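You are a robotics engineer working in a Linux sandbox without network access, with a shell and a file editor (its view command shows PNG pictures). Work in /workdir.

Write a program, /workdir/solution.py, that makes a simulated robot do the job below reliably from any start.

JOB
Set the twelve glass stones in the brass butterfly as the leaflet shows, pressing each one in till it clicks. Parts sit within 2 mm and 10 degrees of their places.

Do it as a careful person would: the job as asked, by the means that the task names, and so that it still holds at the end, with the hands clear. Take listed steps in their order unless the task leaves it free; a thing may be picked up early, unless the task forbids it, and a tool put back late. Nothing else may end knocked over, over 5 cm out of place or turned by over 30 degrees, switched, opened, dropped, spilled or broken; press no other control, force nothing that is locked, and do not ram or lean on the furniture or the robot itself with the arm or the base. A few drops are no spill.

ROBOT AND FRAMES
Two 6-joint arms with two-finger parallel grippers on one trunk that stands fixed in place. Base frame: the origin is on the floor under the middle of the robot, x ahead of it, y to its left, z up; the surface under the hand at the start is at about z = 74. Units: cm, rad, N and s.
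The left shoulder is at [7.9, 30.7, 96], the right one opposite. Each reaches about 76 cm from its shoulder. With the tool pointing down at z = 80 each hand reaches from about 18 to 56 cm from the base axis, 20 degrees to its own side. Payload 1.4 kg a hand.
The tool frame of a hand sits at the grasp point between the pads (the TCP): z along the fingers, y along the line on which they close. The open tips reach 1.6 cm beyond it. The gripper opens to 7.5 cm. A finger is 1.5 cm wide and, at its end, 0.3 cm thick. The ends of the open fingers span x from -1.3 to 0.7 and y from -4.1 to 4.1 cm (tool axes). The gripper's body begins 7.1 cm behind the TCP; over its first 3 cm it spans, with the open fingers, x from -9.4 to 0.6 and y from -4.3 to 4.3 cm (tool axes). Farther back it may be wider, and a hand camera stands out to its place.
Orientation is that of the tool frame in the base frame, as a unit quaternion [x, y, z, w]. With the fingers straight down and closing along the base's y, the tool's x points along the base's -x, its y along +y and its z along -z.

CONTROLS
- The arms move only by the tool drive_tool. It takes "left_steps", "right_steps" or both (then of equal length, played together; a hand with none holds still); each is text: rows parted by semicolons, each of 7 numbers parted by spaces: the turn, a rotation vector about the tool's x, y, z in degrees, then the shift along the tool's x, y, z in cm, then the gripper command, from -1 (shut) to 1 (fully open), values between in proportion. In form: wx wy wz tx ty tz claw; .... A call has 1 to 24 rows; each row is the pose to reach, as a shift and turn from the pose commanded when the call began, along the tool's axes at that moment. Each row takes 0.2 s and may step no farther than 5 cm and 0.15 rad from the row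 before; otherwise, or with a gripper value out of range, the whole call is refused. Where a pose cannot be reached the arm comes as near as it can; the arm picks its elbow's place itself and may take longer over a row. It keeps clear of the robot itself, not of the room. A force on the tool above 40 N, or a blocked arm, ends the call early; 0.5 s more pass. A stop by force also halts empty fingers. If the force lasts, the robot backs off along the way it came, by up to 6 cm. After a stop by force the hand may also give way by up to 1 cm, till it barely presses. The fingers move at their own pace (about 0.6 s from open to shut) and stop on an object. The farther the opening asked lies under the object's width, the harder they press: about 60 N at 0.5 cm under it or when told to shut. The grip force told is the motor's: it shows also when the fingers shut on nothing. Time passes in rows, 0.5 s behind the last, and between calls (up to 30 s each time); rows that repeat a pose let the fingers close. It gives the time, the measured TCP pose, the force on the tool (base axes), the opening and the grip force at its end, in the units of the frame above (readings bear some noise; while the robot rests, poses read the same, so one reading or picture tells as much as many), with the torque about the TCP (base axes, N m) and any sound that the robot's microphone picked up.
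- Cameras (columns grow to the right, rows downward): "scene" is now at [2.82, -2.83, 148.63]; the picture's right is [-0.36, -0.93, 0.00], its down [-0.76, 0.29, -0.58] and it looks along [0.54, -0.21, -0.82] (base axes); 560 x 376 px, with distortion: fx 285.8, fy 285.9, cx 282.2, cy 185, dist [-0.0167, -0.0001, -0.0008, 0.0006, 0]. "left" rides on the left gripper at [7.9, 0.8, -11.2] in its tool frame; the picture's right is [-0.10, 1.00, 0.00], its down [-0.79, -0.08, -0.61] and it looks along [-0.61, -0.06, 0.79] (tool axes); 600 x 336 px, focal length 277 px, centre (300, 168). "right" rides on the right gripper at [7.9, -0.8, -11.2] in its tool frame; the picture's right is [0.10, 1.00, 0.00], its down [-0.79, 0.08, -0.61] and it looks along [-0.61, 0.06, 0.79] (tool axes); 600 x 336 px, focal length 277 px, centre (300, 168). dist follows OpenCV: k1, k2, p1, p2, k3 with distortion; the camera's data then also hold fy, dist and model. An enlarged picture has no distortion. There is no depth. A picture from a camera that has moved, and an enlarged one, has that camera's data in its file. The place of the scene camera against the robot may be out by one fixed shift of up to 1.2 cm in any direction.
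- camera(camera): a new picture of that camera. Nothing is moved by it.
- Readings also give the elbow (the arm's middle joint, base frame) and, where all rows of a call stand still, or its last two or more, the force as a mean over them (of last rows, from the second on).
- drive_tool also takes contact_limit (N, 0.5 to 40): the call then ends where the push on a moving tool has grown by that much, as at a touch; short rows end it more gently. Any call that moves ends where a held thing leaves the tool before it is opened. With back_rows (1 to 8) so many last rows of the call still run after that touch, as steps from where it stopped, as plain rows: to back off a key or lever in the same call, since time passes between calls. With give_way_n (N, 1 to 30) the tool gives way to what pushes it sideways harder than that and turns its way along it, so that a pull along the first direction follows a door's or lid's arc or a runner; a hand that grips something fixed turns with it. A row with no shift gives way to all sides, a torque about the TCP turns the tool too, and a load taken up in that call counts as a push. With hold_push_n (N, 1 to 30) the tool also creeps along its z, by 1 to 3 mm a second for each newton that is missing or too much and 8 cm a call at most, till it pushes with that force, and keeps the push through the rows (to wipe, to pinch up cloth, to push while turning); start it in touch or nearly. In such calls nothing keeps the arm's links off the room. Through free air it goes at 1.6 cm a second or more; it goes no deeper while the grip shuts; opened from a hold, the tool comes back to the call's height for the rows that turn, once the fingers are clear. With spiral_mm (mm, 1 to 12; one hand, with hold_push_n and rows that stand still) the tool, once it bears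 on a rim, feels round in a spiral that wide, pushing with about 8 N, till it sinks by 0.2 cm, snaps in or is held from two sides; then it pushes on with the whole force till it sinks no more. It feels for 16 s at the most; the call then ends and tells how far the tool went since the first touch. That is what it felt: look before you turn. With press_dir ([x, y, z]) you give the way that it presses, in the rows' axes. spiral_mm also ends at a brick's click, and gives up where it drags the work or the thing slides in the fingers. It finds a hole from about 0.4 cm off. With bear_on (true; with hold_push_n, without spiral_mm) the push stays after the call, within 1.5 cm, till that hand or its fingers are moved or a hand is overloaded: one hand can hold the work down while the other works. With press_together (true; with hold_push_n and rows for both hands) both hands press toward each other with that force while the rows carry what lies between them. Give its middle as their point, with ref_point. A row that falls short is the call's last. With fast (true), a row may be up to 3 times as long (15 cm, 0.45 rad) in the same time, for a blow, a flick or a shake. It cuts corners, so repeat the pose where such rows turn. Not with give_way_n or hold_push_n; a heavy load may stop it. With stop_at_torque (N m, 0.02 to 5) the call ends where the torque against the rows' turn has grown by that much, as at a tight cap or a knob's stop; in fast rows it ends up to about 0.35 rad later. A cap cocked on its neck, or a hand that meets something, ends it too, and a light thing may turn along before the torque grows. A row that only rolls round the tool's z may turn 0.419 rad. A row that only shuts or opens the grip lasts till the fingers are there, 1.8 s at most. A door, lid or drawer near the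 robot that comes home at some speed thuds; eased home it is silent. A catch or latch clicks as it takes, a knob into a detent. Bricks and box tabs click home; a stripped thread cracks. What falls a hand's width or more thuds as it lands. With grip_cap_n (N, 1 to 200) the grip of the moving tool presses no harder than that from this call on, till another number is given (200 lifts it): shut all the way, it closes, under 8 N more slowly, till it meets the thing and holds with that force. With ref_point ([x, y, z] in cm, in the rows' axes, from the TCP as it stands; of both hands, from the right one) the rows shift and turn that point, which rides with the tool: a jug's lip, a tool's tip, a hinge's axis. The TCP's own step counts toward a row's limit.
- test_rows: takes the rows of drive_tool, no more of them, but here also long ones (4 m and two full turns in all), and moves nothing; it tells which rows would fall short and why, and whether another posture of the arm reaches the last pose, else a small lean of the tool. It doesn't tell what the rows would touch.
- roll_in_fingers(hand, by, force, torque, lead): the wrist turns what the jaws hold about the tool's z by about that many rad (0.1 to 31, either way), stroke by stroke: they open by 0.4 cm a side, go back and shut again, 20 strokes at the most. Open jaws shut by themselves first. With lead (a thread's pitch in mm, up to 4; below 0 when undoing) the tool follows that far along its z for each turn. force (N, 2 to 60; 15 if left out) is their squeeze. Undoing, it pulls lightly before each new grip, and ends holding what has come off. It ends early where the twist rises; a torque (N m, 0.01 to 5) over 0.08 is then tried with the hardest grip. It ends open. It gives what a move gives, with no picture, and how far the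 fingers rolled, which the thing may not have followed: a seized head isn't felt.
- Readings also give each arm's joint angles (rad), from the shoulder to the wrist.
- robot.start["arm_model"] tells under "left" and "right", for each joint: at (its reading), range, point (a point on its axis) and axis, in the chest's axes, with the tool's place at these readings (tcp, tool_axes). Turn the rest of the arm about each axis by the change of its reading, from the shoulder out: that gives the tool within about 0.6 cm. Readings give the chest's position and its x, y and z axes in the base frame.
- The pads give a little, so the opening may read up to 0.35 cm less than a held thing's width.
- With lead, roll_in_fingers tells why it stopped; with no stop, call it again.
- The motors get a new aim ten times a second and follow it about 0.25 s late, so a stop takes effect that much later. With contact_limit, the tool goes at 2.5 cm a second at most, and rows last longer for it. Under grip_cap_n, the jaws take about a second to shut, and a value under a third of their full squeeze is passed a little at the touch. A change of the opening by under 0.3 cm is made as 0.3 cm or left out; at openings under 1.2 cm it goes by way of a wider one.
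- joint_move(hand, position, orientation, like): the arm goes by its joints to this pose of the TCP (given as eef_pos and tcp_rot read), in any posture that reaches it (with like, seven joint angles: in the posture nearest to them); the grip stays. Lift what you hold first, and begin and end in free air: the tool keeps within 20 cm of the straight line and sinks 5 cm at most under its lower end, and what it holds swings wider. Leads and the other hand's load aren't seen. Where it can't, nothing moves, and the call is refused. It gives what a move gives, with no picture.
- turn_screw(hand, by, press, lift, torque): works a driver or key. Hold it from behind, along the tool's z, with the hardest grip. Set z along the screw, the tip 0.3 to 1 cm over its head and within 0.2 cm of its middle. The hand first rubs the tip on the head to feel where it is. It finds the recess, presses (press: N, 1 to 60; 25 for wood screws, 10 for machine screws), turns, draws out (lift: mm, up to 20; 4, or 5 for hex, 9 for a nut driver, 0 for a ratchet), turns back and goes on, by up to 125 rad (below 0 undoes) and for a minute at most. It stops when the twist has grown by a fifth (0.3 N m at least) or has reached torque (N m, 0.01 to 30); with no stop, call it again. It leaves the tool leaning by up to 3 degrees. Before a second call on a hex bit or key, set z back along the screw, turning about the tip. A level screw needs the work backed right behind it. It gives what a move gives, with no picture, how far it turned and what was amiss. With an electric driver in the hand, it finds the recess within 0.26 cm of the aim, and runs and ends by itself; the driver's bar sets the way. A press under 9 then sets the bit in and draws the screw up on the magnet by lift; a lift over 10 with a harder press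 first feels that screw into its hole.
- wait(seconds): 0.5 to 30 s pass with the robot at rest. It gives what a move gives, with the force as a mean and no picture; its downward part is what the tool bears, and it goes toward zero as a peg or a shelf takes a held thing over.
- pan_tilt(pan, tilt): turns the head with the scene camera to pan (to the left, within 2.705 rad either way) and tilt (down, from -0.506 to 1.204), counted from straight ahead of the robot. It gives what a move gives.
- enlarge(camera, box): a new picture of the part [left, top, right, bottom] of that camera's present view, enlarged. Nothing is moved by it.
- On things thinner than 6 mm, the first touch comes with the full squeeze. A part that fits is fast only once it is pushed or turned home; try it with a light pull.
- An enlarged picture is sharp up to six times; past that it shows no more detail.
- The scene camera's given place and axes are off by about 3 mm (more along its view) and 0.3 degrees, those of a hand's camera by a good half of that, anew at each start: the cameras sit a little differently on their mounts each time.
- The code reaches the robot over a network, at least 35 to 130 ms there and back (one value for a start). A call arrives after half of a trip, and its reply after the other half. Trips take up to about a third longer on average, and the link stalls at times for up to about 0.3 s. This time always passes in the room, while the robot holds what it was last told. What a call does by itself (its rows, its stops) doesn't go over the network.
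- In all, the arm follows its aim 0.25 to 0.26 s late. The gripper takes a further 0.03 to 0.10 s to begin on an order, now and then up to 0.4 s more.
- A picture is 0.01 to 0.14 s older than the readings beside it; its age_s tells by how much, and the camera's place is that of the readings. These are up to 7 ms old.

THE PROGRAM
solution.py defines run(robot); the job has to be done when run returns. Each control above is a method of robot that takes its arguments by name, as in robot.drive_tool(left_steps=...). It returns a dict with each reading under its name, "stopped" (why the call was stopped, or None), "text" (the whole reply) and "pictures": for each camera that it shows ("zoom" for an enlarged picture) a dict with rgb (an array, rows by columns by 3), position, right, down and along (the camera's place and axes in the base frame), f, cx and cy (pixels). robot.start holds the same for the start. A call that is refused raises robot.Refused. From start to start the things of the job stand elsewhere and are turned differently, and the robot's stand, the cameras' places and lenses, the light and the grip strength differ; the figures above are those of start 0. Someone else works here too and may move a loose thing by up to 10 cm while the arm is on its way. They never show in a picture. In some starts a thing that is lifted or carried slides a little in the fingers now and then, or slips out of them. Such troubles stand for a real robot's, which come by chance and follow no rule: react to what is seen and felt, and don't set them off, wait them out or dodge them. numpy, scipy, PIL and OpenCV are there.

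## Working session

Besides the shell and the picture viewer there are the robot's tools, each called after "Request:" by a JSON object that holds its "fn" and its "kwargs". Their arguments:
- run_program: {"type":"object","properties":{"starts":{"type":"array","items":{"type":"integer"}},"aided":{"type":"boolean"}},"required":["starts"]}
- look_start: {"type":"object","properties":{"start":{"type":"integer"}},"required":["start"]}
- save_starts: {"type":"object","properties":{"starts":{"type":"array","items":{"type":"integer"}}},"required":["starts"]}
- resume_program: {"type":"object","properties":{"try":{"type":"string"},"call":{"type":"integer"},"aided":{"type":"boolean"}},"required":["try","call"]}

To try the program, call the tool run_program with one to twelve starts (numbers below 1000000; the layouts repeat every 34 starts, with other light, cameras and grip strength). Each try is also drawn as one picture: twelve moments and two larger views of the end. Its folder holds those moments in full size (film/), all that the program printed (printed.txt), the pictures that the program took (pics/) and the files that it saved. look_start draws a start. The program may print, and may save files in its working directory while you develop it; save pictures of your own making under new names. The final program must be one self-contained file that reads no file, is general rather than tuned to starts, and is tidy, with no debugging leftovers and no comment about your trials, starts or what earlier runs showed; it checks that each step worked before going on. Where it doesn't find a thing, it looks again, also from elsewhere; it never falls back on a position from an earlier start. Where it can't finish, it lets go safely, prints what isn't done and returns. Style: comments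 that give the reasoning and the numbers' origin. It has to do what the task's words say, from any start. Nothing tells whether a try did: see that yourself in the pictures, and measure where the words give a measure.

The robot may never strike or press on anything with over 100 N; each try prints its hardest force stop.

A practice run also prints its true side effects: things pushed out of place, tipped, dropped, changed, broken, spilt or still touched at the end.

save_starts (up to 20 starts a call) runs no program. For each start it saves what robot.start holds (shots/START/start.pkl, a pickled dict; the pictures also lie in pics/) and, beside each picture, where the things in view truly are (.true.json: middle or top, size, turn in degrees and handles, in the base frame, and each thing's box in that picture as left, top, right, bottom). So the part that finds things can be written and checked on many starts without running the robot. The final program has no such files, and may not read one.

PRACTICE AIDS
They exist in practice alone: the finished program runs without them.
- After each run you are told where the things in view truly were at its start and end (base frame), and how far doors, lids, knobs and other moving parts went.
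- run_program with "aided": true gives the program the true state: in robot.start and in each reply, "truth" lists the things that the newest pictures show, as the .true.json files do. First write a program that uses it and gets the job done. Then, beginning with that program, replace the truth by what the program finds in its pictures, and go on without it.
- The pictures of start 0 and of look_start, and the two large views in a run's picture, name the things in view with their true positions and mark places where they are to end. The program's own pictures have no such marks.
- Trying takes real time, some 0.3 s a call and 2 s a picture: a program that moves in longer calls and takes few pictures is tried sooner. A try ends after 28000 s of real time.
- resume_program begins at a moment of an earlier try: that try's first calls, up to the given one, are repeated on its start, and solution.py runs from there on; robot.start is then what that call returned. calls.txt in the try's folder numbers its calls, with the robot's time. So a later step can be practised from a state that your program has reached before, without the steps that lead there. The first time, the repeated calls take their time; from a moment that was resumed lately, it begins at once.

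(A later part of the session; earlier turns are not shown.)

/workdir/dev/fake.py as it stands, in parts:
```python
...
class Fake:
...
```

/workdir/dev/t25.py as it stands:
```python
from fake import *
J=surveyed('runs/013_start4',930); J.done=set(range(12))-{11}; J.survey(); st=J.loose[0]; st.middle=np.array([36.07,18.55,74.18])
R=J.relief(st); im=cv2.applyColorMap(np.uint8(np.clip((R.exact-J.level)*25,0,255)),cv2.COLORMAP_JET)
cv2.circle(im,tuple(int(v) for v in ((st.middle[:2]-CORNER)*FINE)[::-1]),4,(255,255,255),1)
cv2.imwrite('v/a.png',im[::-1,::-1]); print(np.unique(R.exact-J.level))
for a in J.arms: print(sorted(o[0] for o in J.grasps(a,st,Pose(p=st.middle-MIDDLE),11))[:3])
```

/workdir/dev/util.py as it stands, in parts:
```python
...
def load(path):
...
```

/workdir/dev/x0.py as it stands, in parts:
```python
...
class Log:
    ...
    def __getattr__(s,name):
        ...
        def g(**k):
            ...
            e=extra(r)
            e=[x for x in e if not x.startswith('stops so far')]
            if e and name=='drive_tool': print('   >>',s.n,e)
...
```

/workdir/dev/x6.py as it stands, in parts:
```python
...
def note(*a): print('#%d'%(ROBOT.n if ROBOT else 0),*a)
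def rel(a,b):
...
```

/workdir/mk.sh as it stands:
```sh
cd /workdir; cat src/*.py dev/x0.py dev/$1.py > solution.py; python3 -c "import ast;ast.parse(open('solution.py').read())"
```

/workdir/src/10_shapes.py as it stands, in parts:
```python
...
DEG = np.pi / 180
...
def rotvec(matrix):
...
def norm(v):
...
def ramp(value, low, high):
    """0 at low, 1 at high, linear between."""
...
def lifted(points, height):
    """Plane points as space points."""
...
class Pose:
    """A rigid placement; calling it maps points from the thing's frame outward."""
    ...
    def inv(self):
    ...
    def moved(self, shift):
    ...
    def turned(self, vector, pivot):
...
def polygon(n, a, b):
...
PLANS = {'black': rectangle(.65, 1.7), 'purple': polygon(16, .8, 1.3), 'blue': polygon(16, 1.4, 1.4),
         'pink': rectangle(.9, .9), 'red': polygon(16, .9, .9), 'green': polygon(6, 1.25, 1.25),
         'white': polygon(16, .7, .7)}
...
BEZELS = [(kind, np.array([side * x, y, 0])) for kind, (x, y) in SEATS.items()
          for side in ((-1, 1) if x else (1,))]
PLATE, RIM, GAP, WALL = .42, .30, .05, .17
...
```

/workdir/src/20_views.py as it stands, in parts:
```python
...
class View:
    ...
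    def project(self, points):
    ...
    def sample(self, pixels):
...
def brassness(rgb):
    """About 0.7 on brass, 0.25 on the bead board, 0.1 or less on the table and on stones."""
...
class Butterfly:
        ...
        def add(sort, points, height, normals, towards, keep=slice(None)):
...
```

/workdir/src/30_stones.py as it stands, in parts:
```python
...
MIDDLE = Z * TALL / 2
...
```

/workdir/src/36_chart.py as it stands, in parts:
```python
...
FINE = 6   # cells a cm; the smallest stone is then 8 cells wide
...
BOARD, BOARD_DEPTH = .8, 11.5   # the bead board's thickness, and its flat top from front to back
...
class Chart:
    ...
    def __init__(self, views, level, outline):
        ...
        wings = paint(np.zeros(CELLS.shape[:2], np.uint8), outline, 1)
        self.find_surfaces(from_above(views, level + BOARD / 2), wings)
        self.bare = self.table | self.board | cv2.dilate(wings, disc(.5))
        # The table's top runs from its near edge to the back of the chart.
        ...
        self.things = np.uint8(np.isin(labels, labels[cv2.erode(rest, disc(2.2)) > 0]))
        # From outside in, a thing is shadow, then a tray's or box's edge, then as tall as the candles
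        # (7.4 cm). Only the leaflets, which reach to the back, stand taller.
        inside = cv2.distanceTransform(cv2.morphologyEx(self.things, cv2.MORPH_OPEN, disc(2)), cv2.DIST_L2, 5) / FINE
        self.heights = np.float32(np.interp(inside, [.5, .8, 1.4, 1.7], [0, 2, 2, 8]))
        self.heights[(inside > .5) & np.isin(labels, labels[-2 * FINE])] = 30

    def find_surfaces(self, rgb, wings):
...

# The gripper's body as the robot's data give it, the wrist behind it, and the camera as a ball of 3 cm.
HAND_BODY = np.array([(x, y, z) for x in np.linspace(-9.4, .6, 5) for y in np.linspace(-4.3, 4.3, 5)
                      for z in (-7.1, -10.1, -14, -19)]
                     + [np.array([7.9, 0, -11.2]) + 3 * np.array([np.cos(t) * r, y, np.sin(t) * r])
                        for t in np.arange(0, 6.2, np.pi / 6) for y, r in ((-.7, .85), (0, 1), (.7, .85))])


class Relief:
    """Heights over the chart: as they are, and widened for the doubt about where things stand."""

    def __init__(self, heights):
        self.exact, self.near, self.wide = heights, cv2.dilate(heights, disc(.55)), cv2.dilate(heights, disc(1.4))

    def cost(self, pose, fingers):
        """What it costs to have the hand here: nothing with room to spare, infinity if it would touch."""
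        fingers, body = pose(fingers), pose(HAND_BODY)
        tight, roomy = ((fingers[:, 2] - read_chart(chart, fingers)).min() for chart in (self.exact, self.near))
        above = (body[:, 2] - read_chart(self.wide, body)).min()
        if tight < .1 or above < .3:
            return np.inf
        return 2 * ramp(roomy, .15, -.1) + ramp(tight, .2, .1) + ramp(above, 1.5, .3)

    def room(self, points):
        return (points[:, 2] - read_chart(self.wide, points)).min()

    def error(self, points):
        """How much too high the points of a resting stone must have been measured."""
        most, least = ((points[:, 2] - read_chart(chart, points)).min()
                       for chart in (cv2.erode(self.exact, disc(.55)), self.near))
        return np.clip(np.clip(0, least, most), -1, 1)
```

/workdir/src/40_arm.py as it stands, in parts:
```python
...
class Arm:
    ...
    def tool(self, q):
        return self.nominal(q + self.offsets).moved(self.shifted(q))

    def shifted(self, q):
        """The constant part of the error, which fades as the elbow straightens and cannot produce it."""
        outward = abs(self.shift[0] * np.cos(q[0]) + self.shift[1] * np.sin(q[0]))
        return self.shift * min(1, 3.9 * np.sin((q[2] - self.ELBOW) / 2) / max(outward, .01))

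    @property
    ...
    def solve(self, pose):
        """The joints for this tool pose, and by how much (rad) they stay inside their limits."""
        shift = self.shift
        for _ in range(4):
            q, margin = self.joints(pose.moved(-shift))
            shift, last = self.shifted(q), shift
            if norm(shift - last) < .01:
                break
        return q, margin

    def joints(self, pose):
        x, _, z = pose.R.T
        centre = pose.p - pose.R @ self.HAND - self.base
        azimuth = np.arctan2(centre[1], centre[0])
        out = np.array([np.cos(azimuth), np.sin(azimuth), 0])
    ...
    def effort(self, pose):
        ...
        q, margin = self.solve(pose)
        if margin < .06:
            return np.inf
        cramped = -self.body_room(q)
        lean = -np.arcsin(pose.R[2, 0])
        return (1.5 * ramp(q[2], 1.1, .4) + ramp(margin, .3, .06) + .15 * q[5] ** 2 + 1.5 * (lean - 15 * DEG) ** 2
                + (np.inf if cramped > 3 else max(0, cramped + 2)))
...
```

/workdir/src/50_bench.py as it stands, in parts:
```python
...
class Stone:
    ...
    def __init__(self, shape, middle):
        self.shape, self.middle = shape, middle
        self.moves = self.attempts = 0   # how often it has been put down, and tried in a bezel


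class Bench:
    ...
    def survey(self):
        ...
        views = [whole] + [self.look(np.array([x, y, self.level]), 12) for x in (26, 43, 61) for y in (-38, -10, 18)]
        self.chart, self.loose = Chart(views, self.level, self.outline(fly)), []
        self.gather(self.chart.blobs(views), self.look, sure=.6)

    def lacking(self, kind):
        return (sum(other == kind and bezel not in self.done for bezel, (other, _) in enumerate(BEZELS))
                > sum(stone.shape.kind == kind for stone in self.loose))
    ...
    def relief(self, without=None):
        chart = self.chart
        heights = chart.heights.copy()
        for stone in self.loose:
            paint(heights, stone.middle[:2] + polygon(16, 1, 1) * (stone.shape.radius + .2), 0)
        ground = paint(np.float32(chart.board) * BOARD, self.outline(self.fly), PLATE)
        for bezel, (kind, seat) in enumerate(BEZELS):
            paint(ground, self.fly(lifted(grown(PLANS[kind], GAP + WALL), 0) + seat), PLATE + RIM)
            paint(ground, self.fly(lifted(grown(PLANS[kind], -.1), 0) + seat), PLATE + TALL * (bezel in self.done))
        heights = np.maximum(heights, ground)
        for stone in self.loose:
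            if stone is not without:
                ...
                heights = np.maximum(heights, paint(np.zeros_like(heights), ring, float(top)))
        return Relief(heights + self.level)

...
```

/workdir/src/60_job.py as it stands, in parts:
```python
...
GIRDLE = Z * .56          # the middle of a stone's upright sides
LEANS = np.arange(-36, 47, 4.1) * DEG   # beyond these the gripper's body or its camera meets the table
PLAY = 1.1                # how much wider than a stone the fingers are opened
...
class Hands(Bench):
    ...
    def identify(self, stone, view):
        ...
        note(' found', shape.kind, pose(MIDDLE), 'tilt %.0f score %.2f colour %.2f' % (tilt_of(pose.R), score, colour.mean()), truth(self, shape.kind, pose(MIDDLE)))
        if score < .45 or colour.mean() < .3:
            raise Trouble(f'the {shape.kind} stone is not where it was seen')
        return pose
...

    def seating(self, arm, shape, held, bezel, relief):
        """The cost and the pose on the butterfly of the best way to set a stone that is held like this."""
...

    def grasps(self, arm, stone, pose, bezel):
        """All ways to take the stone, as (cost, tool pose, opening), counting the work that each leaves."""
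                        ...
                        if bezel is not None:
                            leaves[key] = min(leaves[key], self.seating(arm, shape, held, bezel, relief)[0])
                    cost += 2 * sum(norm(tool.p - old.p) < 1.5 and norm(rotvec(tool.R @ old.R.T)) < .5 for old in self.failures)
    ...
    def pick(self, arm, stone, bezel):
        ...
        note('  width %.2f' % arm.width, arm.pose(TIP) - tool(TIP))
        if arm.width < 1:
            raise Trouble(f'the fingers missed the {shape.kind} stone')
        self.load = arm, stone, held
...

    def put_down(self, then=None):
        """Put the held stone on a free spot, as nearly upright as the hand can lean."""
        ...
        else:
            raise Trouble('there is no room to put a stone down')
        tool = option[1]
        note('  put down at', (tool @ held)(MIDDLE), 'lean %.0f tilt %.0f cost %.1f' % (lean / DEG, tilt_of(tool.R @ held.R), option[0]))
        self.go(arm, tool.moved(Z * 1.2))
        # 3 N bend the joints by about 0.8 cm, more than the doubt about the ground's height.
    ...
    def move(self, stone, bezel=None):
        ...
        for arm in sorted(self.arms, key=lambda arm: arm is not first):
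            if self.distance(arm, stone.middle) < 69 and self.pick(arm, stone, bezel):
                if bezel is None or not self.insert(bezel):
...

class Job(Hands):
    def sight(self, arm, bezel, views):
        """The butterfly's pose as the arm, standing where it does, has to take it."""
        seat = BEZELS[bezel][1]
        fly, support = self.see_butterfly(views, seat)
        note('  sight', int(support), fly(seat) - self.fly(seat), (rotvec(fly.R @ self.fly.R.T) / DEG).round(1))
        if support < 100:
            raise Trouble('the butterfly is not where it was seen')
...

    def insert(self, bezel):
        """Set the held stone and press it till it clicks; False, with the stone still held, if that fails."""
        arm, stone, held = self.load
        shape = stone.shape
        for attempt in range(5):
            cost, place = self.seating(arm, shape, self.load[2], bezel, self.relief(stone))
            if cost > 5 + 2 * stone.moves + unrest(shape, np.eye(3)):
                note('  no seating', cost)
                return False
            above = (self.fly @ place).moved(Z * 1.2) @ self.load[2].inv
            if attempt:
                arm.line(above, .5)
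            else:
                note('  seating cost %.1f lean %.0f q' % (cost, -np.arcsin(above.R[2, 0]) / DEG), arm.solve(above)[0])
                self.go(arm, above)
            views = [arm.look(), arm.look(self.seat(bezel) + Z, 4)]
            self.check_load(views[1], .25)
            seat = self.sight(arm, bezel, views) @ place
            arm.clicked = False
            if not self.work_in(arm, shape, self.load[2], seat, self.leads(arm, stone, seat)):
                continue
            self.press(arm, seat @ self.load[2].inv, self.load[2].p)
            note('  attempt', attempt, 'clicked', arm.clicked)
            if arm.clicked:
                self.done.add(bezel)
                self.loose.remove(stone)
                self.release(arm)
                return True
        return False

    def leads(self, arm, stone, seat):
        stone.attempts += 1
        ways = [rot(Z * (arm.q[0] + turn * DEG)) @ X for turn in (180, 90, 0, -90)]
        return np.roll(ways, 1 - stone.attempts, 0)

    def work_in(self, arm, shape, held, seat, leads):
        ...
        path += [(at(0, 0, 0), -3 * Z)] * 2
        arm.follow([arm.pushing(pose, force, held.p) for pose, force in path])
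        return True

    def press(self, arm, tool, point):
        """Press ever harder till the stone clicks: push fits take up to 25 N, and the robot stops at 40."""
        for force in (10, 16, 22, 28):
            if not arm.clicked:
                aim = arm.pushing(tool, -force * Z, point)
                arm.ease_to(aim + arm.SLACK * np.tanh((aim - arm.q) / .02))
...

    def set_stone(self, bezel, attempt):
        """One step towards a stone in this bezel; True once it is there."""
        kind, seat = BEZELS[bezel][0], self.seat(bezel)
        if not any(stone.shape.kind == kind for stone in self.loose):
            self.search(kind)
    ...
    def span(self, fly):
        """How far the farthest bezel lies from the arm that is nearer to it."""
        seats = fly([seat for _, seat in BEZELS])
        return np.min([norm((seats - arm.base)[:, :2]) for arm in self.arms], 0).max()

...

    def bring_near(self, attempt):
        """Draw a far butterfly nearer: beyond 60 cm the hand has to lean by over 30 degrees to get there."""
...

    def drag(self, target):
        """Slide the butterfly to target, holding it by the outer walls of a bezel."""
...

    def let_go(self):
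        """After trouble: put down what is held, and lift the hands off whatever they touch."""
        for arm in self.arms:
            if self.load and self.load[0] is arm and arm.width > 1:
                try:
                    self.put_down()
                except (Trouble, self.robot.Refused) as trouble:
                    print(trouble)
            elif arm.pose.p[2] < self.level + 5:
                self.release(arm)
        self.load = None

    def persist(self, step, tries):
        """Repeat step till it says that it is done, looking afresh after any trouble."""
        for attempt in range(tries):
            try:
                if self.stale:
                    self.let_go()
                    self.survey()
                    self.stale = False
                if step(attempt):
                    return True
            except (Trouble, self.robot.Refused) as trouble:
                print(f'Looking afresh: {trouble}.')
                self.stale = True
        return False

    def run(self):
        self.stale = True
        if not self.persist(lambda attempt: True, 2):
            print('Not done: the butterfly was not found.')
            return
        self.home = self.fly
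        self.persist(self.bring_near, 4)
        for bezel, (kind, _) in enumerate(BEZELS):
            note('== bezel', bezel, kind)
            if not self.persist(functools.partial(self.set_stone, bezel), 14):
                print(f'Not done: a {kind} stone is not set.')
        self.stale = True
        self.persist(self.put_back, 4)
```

View /workdir/v/a.png

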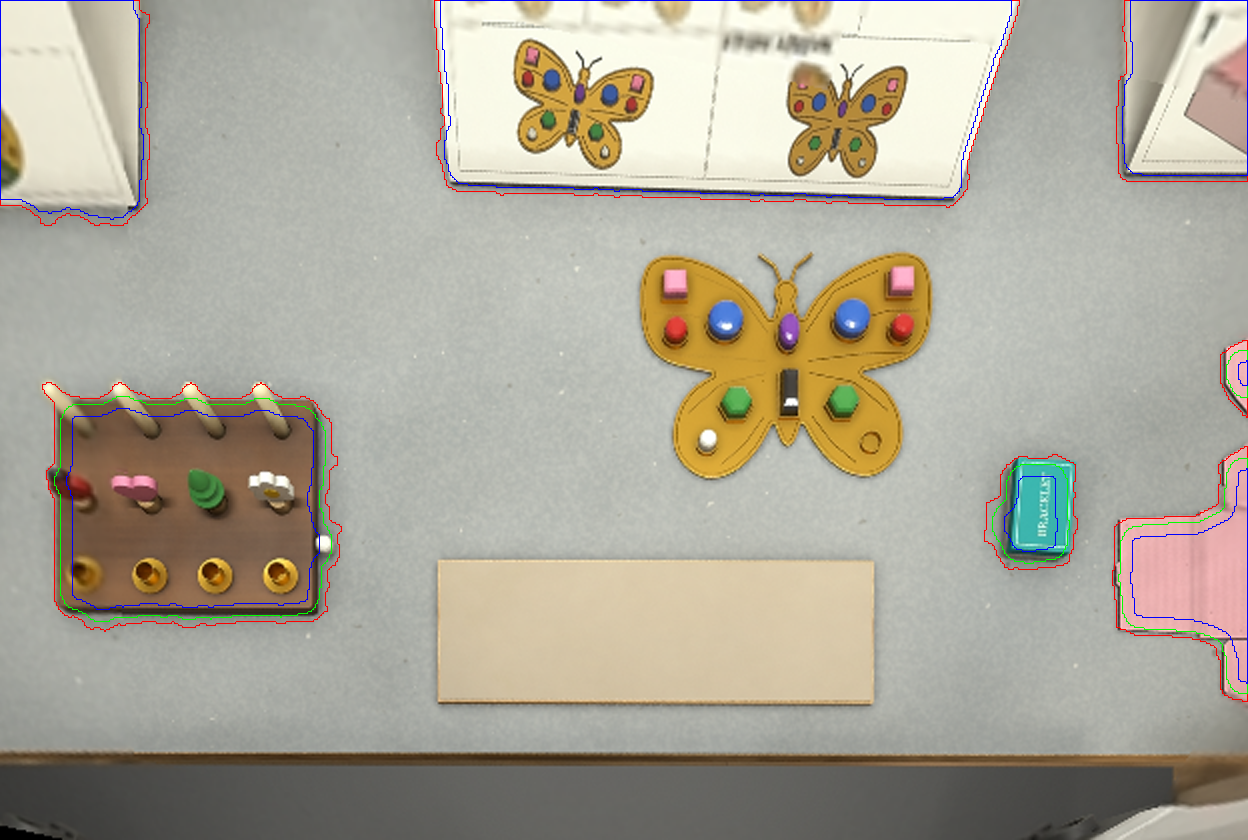

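```bash
cd /workdir; python3 - <<'E'
import re
def sub(f,a,b):
    s=open(f).read(); assert s.count(a)==1,(f,a,s.count(a)); open(f,'w').write(s.replace(a,b))
f='src/36_chart.py'
sub(f,"""        self.find_surfaces(from_above(views, level + BOARD / 2), wings)
""","""        rgb = from_above(views, level + BOARD / 2)
        self.find_surfaces(rgb, wings)
""")
sub(f,"""        # From outside in, a thing is shadow, then a tray's or box's edge, then as tall as the candles
        # (7.4 cm). Only the leaflets, which reach to the back, stand taller.
        inside = cv2.distanceTransform(cv2.morphologyEx(self.things, cv2.MORPH_OPEN, disc(2)), cv2.DIST_L2, 5) / FINE
        self.heights = np.float32(np.interp(inside, [.5, .8, 1.4, 1.7], [0, 2, 2, 8]))
        self.heights[(inside > .5) & np.isin(labels, labels[-2 * FINE])] = 30
""","""        # Up to 2 cm of a thing's border are only its shadow: as grey as the table, but darker.
        tint = np.log((rgb + 1) / self.grey)
        shade, ground = np.uint8((np.ptp(tint, axis=-1) < .15) & (np.abs(tint[..., 1] + .4) < .5)), self.table
        for _ in range(2 * FINE):
            ground = ground | cv2.dilate(ground, disc(1 / FINE)) & shade
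        solid = cv2.morphologyEx(self.things & ~ground, cv2.MORPH_CLOSE, disc(.35))
        # From outside in, a thing is a tray's or box's edge (2 cm high), then as tall as the candles
        # (7.4 cm). Only the leaflets, which reach to the back, stand taller.
        inside = cv2.distanceTransform(cv2.morphologyEx(solid, cv2.MORPH_OPEN, disc(1.5)), cv2.DIST_L2, 5) / FINE
        self.heights = np.float32(np.interp(inside, [0, .2, 1.3, 1.6], [0, 2, 2, 8]))
        self.heights[(inside > 0) & np.isin(labels, labels[-2 * FINE])] = 30
""")
sub(f,"""# The gripper's body as the robot's data give it, the wrist behind it, and the camera as a ball of 3 cm.
HAND_BODY = np.array([(x, y, z) for x in np.linspace(-9.4, .6, 5) for y in np.linspace(-4.3, 4.3, 5)
                      for z in (-7.1, -10.1, -14, -19)]
                     + [np.array([7.9, 0, -11.2]) + 3 * np.array([np.cos(t) * r, y, np.sin(t) * r])
""","""# The gripper's body as the robot's data give it, with the wrist behind it, and the camera as a ball.
# Leaning the hand till it touches the table shows 1 cm more on the body's far side and 1.8 cm round the lens.
HAND_BODY = np.array([(x, y, z) for x in np.linspace(-10.4, .6, 5) for y in np.linspace(-4.3, 4.3, 5)
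                      for z in (-7.1, -10.1, -14, -19)]
                     + [np.array([7.9, 0, -11.2]) + 1.8 * np.array([np.cos(t) * r, 2 * y, np.sin(t) * r])
""")
s=open(f).read(); s=s[:s.index('class Relief')]+'''class Relief:
    """Heights over the chart: as seen, widened for the doubt about where things stand, and only the sure ones."""

    def __init__(self, known, guessed):
        self.exact = np.maximum(known, guessed)
        self.near, self.wide = cv2.dilate(self.exact, disc(.55)), cv2.dilate(self.exact, disc(1.4))
        self.sure = np.maximum(known, cv2.erode(guessed, disc(1)))

    def cost(self, pose, fingers):
        """What it costs to have the hand here: nothing with room to spare, infinity if it would touch."""
        fingers, body = pose(fingers), pose(HAND_BODY)
        sure, tight, roomy = (fingers[:, 2] - read_chart(chart, fingers) for chart in (self.sure, self.exact, self.near))
        above = self.room(body)
        if sure.min() < .1 or above < .3:
            return np.inf
        return (2 * ramp(roomy.min(), .15, -.1) + ramp(tight.min(), .2, .1) + 3 * np.sum(tight < .1) ** .5
                + ramp(above, 1.5, .3))

    def room(self, points):
        return (points[:, 2] - read_chart(self.wide, points)).min()

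    def error(self, points):
        """How much too high the points of a resting stone must have been measured."""
        most, least = ((points[:, 2] - read_chart(chart, points)).min()
                       for chart in (cv2.erode(self.sure, disc(.55)), self.near))
        return np.clip(np.clip(0, least, most), -1, 1)
'''
open(f,'w').write(s)
f='src/50_bench.py'
sub(f,"""        chart = self.chart
        heights = chart.heights.copy()
        for stone in self.loose:
            paint(heights, stone.middle[:2] + polygon(16, 1, 1) * (stone.shape.radius + .2), 0)
        ground = paint(np.float32(chart.board) * BOARD, self.outline(self.fly), PLATE)
""","""        things = self.chart.heights.copy()
        for stone in self.loose:
            paint(things, stone.middle[:2] + polygon(16, 1, 1) * (stone.shape.radius + .2), 0)
        ground = paint(np.float32(self.chart.board) * BOARD, self.outline(self.fly), PLATE)
""")
sub(f,"""        heights = np.maximum(heights, ground)
""","""        heights = ground
""")
sub(f,"return Relief(heights + self.level)","return Relief(heights + self.level, things + self.level)")
f='src/40_arm.py'
sub(f,"""        return self.nominal(q + self.offsets).moved(self.shifted(q))

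    def shifted(self, q):
        \"\"\"The constant part of the error, which fades as the elbow straightens and cannot produce it.\"\"\"
        outward = abs(self.shift[0] * np.cos(q[0]) + self.shift[1] * np.sin(q[0]))
        return self.shift * min(1, 3.9 * np.sin((q[2] - self.ELBOW) / 2) / max(outward, .01))
""","""        return self.nominal(q + self.offsets).moved(self.shift)
""")
sub(f,"""        shift = self.shift
        for _ in range(4):
            q, margin = self.joints(pose.moved(-shift))
            shift, last = self.shifted(q), shift
            if norm(shift - last) < .01:
                break
        return q, margin

    def joints(self, pose):
        x, _, z = pose.R.T
        centre = pose.p - pose.R @ self.HAND - self.base
""","""        x, _, z = pose.R.T
        centre = pose.p - self.shift - pose.R @ self.HAND - self.base
""")
sub(f,"        if margin < .06:\n","        if margin < .06 or q[2] < .6:\n")
sub(f,"1.5 * ramp(q[2], 1.1, .4)","2.5 * ramp(q[2], 1.1, .6) ** 2")
f='src/60_job.py'
sub(f,"LEANS = np.arange(-36, 47, 4.1) * DEG","LEANS = np.arange(-36, 53, 4) * DEG")
E
python3 dev/t25.py; python3 dev/t27.py runs/013_start4 930
cat > dev/t28.py <<'E'
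from fake import *
J=Job(Fake()); a=J.arms[0]
for lean in (20,30,40,44,48,52):
    ds=[d for d in np.arange(10,75,.25) if a.effort(Pose(p=[6+d,-30,74.56])@grip_pose(lean*DEG,0))<np.inf]
    print(lean,min(ds),max(ds),(Pose(p=[0,0,.56])@grip_pose(lean*DEG,0))(HAND_BODY)[:,2].min().round(2))
print((Pose(p=[0,0,.56])@grip_pose(-36*DEG,0))(HAND_BODY)[:,2].min().round(2))
for x in (27,42):
  for a in J.arms:
    print([round(float(a.effort(Pose(hand_turn(a.sign * 80 * DEG, 0), [x, y * a.sign, 89]))),1) for y in (-42,-24,-6)])
E
python3 dev/t28.py
```

```text
butterfly 0.61 806 [ 51.553 -19.687  73.385] -89.19298725349395
  stone white [36.5   18.667] 0.34
[ 0.     0.42   0.72   0.8    1.667  1.82   2.     2.636  2.667  3.323  3.979  4.     4.636  4.646  5.292  6.     6.656  7.302  7.313  7.969  8.    30.   ]
[np.float64(4.32865117286452), np.float64(4.915861781827072), np.float64(4.9739121848022645)]
[np.float64(7.714773091143076), np.float64(8.734773091143076), np.float64(8.817703101085302)]
butterfly 0.61 806 [ 51.553 -19.687  73.385] -89.19298725349395
20 21.5 56.75 8.34
30 22.75 61.25 6.22
40 26.0 65.25 3.93
44 27.75 67.0 2.98
48 29.25 68.25 1.98
52 30.5 69.75 0.94
1.81
[0.6, 0.2, 0.1]
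[0.6, 0.2, 0.1]
[0.5, 0.3, 0.6]
[0.5, 0.3, 0.6]
```

View /workdir/v/a.png

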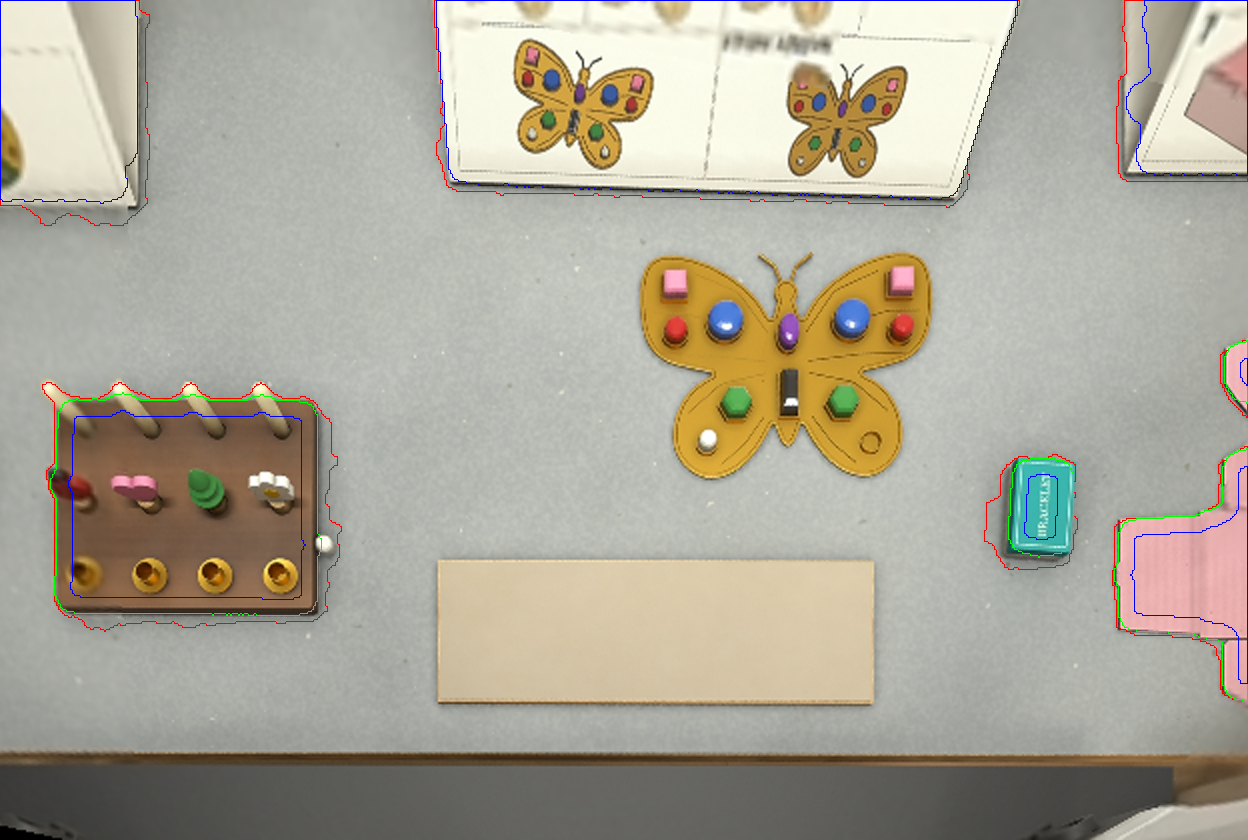

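```bash
cd /workdir; python3 - <<'E'
def sub(f,a,b):
    s=open(f).read(); assert s.count(a)==1,(f,a,s.count(a)); open(f,'w').write(s.replace(a,b))
def cut(f,a,b,new):
    s=open(f).read(); i=s.index(a); j=s.index(b,i) if b else len(s); open(f,'w').write(s[:i]+new+s[j:])
f='src/60_job.py'
sub(f,"""        if score < .45 or colour.mean() < .3:
""","""        if score < .45 or colour.mean() < .3 or any(norm(pose.p - self.seat(bezel)) < 1 for bezel in self.done):
""")
cut(f,"    def seating(","    def grasps(",'''    def seating(self, arm, shape, held, places, relief):
        """The cost of setting a stone that is held like this, and the best of its places on the butterfly."""
        width = shape.width(held.R[1])
        fingers, best = hand_points(width, width + PLAY), (np.inf, None)
        if held.inv(fingers)[:, 2].min() < RIM + .08:   # the fingers would land on the rim first
            return best
        for place in places:
            pose = self.fly @ place @ held.inv
            cost = 1.5 * arm.effort(pose)
            if cost < best[0]:
                best = min(best, (cost + relief.cost(pose.moved(.15 * Z), fingers), place), key=lambda way: way[0])
        return best

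    def places(self, bezel):
        """All poses that a stone may have in this bezel."""
        kind, seat = BEZELS[bezel]
        return [twin.moved(seat) for twin in self.shapes[kind].twins]

''')
sub(f,"self.seating(arm, shape, held, bezel, relief)[0])","self.seating(arm, shape, held, self.places(bezel), relief)[0])")
cut(f,"        if arm.width < 1:\n            raise Trouble(f'the fingers missed","    def put_down(",'''        # The pads give, so the opening reads up to 0.35 cm less than the stone's width.
        if not -.45 < arm.width - shape.width(held.R[1]) < .2:
            raise Trouble(f'the fingers did not take the {shape.kind} stone squarely')
        self.load, stone.taken = (arm, stone, held), tool
        arm.line(arm.pose.moved(Z * 2.5))
        self.check_load(arm.look((arm.pose @ held)(MIDDLE), 3), -1)
        self.failures.pop()
        return True

    def check_load(self, view, benefit):
        arm, stone, held = self.load
        if arm.width < 1:
            raise Trouble(f'the {stone.shape.kind} stone has slipped out')
        seen, score = self.see_held(arm, stone.shape, held, view, benefit)
        note('  held', rel(held, seen), 'score %.2f' % score)
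        if score > .4:
            self.load = arm, stone, seen

''')
sub(f,"""        else:
            raise Trouble('there is no room to put a stone down')
        tool = option[1]
""","""        tool = option[1] if option else stone.taken
""")
sub(f,"tilt_of(tool.R @ held.R), option[0]))","tilt_of(tool.R @ held.R), option[0] if option else -1))")
sub(f,"stone.middle) < 69 and","stone.middle) < 71 and")
cut(f,"    def insert(","    def leads(",'''    def insert(self, bezel):
        """Set the held stone and press it till it clicks; False, with the stone still held, if that fails."""
        arm, stone, _ = self.load
        shape, places = stone.shape, self.places(bezel)
        for attempt in range(5):
            cost, place = self.seating(arm, shape, self.load[2], places, self.relief(stone))
            if cost > 7 + 2 * stone.moves:
                note('  no seating', cost)
                return False
            places, above = [place], (self.fly @ place).moved(Z * 1.2) @ self.load[2].inv
            if attempt:
                arm.line(above, .5)
            else:
                note('  seating cost %.1f lean %.0f q' % (cost, -np.arcsin(above.R[2, 0]) / DEG), arm.solve(above)[0])
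                self.go(arm, above)
            views = [arm.look(), arm.look(self.seat(bezel) + Z, 4)]
            self.check_load(views[1], .25)
            seat, held = self.sight(arm, bezel, views) @ place, self.load[2]
            arm.clicked = False
            try:
                self.work_in(arm, shape, held, seat, self.leads(arm, stone, seat))
                self.press(arm, seat @ held.inv, held.p)
            finally:
                # Whatever else happens, a stone that has clicked must not be lifted again.
                if arm.clicked:
                    self.done.add(bezel)
                    self.loose.remove(stone)
                    self.load = None
            note('  attempt', attempt, 'clicked', arm.clicked)
            if arm.clicked:
                self.release(arm)
                return True
        return False

''')
sub(f,"""        arm.follow([arm.pushing(pose, force, held.p) for pose, force in path])
        return True
""","""        arm.follow([arm.pushing(pose, force, held.p) for pose, force in path])
""")
sub(f,"""        for force in (10, 16, 22, 28):
            if not arm.clicked:
""","""        for force in (10, 16, 22, 27, 31):
            if not arm.clicked and norm(arm.reply[arm.side + '_force']) < 32:
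""")
cut(f,"    def set_stone(","        if not any(stone.shape.kind",'''    def set_stone(self, bezel):
        """One step towards a stone in this bezel; True once it is there."""
        if bezel in self.done or not self.bring_near():
            return bezel in self.done
        kind, seat = BEZELS[bezel][0], self.seat(bezel)
''')
sub(f,"""        seats = fly([seat for _, seat in BEZELS])
""","""        seats = fly([seat for bezel, (_, seat) in enumerate(BEZELS) if bezel not in self.done])
""")
sub(f,'"""How far the farthest bezel lies','"""How far the farthest empty bezel lies')
cut(f,"    def bring_near(","    def drag(",'''    def bring_near(self):
        """Draw a far butterfly nearer: beyond 60 cm the hand has to lean by over 30 degrees to get there.

        True if it may stay where it is. The more often it has been moved, the more it takes to move it again.
        """
        enough = 60.5 + 1.5 * self.drags
        if self.span(self.fly) < enough:
            return True
        blocked = cv2.dilate(self.chart.board | self.chart.things | 1 - self.chart.top, disc(.8))
        options = [(self.span(self.fly), self.fly)]
        for x, y, turn in itertools.product(np.arange(-14, 1), np.arange(-12, 13), (-15, 0, 15)):
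            target = self.fly.turned(Z * turn * DEG, self.fly.p).moved([x, y, 0])
            cost = max(56, self.span(target)) + .15 * np.hypot(x, y) + .02 * abs(turn)
            if cost < options[0][0] and not any(read_chart(blocked, self.outline(between(self.fly, target, share))).any()
                                                for share in (1, .7, .4)):
                options.append((cost, target))
        options = sorted(options, key=lambda option: option[0])[:60]
        cost, target = min(options, key=lambda option: option[0] + .3 * len(self.in_the_way(option[1])))
        note('span %.1f -> %.1f' % (self.span(self.fly), self.span(target)), target.p - self.fly.p, 'turn %.0f' % (rotvec(target.R @ self.fly.R.T)[2] / DEG), [s.shape.kind for s in self.in_the_way(target)])
        if self.span(self.fly) < self.span(target) + 2:
            return True
        self.reserved = self.sweep(target)
        try:
            for stone in self.in_the_way(target):
                self.move(stone)
        finally:
            self.reserved[:] = 0
        self.home, self.drags = self.home or self.fly, self.drags + 1
        self.drag(target)
        return False

    def put_back(self):
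        """A butterfly that was drawn nearer ends where it lay, well within the 5 cm and 30 degrees allowed."""
        note('off home', self.home and self.fly.p - self.home.p)
        if self.home is None or (norm(self.fly.p - self.home.p) < 3.5 and norm(rotvec(self.fly.R @ self.home.R.T)) < 20 * DEG):
            return True
        self.drag(self.home)
        return False

''')
sub(f,"""class Job(Hands):
""","""class Job(Hands):
    def __init__(self, robot):
        super().__init__(robot)
        self.stale = True               # whether the table has to be looked at afresh
        self.home, self.drags = None, 0   # where the butterfly lay before it was first drawn nearer

""")
cut(f,"    def let_go(",None,'''    def let_go(self):
        """After trouble: put down what is held, and lift the hands off whatever they touch."""
        if self.load and self.load[0].width > 1:
            self.put_down()
        self.load = None
        for arm in self.arms:
            if arm.pose.p[2] < self.level + 5:
                self.release(arm)

    def persist(self, step, tries):
        """Repeat step till it says that it is done, looking afresh after any trouble."""
        for _ in range(tries):
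            try:
                if self.stale:
                    self.let_go()
                    self.survey()
                    self.stale = False
                if step():
                    return True
            except (Trouble, self.robot.Refused) as trouble:
                print(f'Looking afresh: {trouble}.')
                self.stale = True
        return False

    def review(self):
        """Clear the hands away and look over the table; False if the butterfly cannot be seen."""
        self.stale = True
        return self.persist(lambda: True, 3)

    def run(self):
        if not self.review():
            print('Not done: the butterfly was not found, so no stone is set.')
            return
        for _ in range(2):   # the second round is for what the look after the first finds amiss
            for bezel in range(len(BEZELS)):
                note('== bezel', bezel, BEZELS[bezel][0])
                self.persist(functools.partial(self.set_stone, bezel), 14)
            if not self.review() or len(self.done) == len(BEZELS):
                break
        if not self.persist(self.put_back, 5):
            print('Not done: the butterfly is not back in its place.')
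            self.review()
        missing = [kind for bezel, (kind, _) in enumerate(BEZELS) if bezel not in self.done]
        print(f'Not done: stones not set: {", ".join(missing)}.' if missing else 'All twelve stones are set.')
''')
f='src/50_bench.py'
sub(f,"""        self.moves = self.attempts = 0   # how often it has been put down, and tried in a bezel
""","""        self.moves = self.attempts = 0   # how often it has been put down, and tried in a bezel
        self.taken = None                # the tool's pose where it was last picked up
""")
sub(f,"""        self.chart, self.loose = Chart(views, self.level, self.outline(fly)), []
""","""        self.chart, self.loose = Chart(views, self.level, self.outline(fly)), []
        if self.done:
            view = self.look(fly.p, 13)
            self.done = {bezel for bezel in self.done if not self.is_empty(bezel, view)}
""")
sub(f,"""    def lacking(self, kind):
""","""    def is_empty(self, bezel, view):
        \"\"\"Whether brass shows where the top of this bezel's stone should be.\"\"\"
        kind, seat = BEZELS[bezel]
        points = self.fly(lifted(PLANS[kind] * .5, 1) + seat)
        brass = np.median(brassness(view.sample(view.project(points)[None])))
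        note('  bezel', bezel, 'brass %.2f' % brass) if brass > .3 else None
        return brass > .5

    def lacking(self, kind):
""")
f='dev/x0.py'
sub(f,"if not x.startswith('stops so far')]","if not x.startswith(('stops so far','heard: snap'))]")
E
sh mk.sh x5; cat > dev/show.sh <<'E'
# compact view of a run's print
for d in "$@"; do echo "#### $d"; grep -v '  stone \|butterfly 0\|^\.$' runs/$d/printed.txt | cut -c1-170; done
E
cat > dev/brief.sh <<'E'
for d in runs/$1*; do echo "#### $d"; grep -a 'afresh\|>>\|attempt [1-9]\|clicked False\|no seating\|put down\|clearing\|span\|drag\|off home\|Traceback\|Error\|Not done\|All twelve\|END\|brass' $d/printed.txt | cut -c1-150; done
E
ls runs/013_start4
```

```text
calls.txt
film
film.png
log.pkl
pics
printed.txt
solution.py
```

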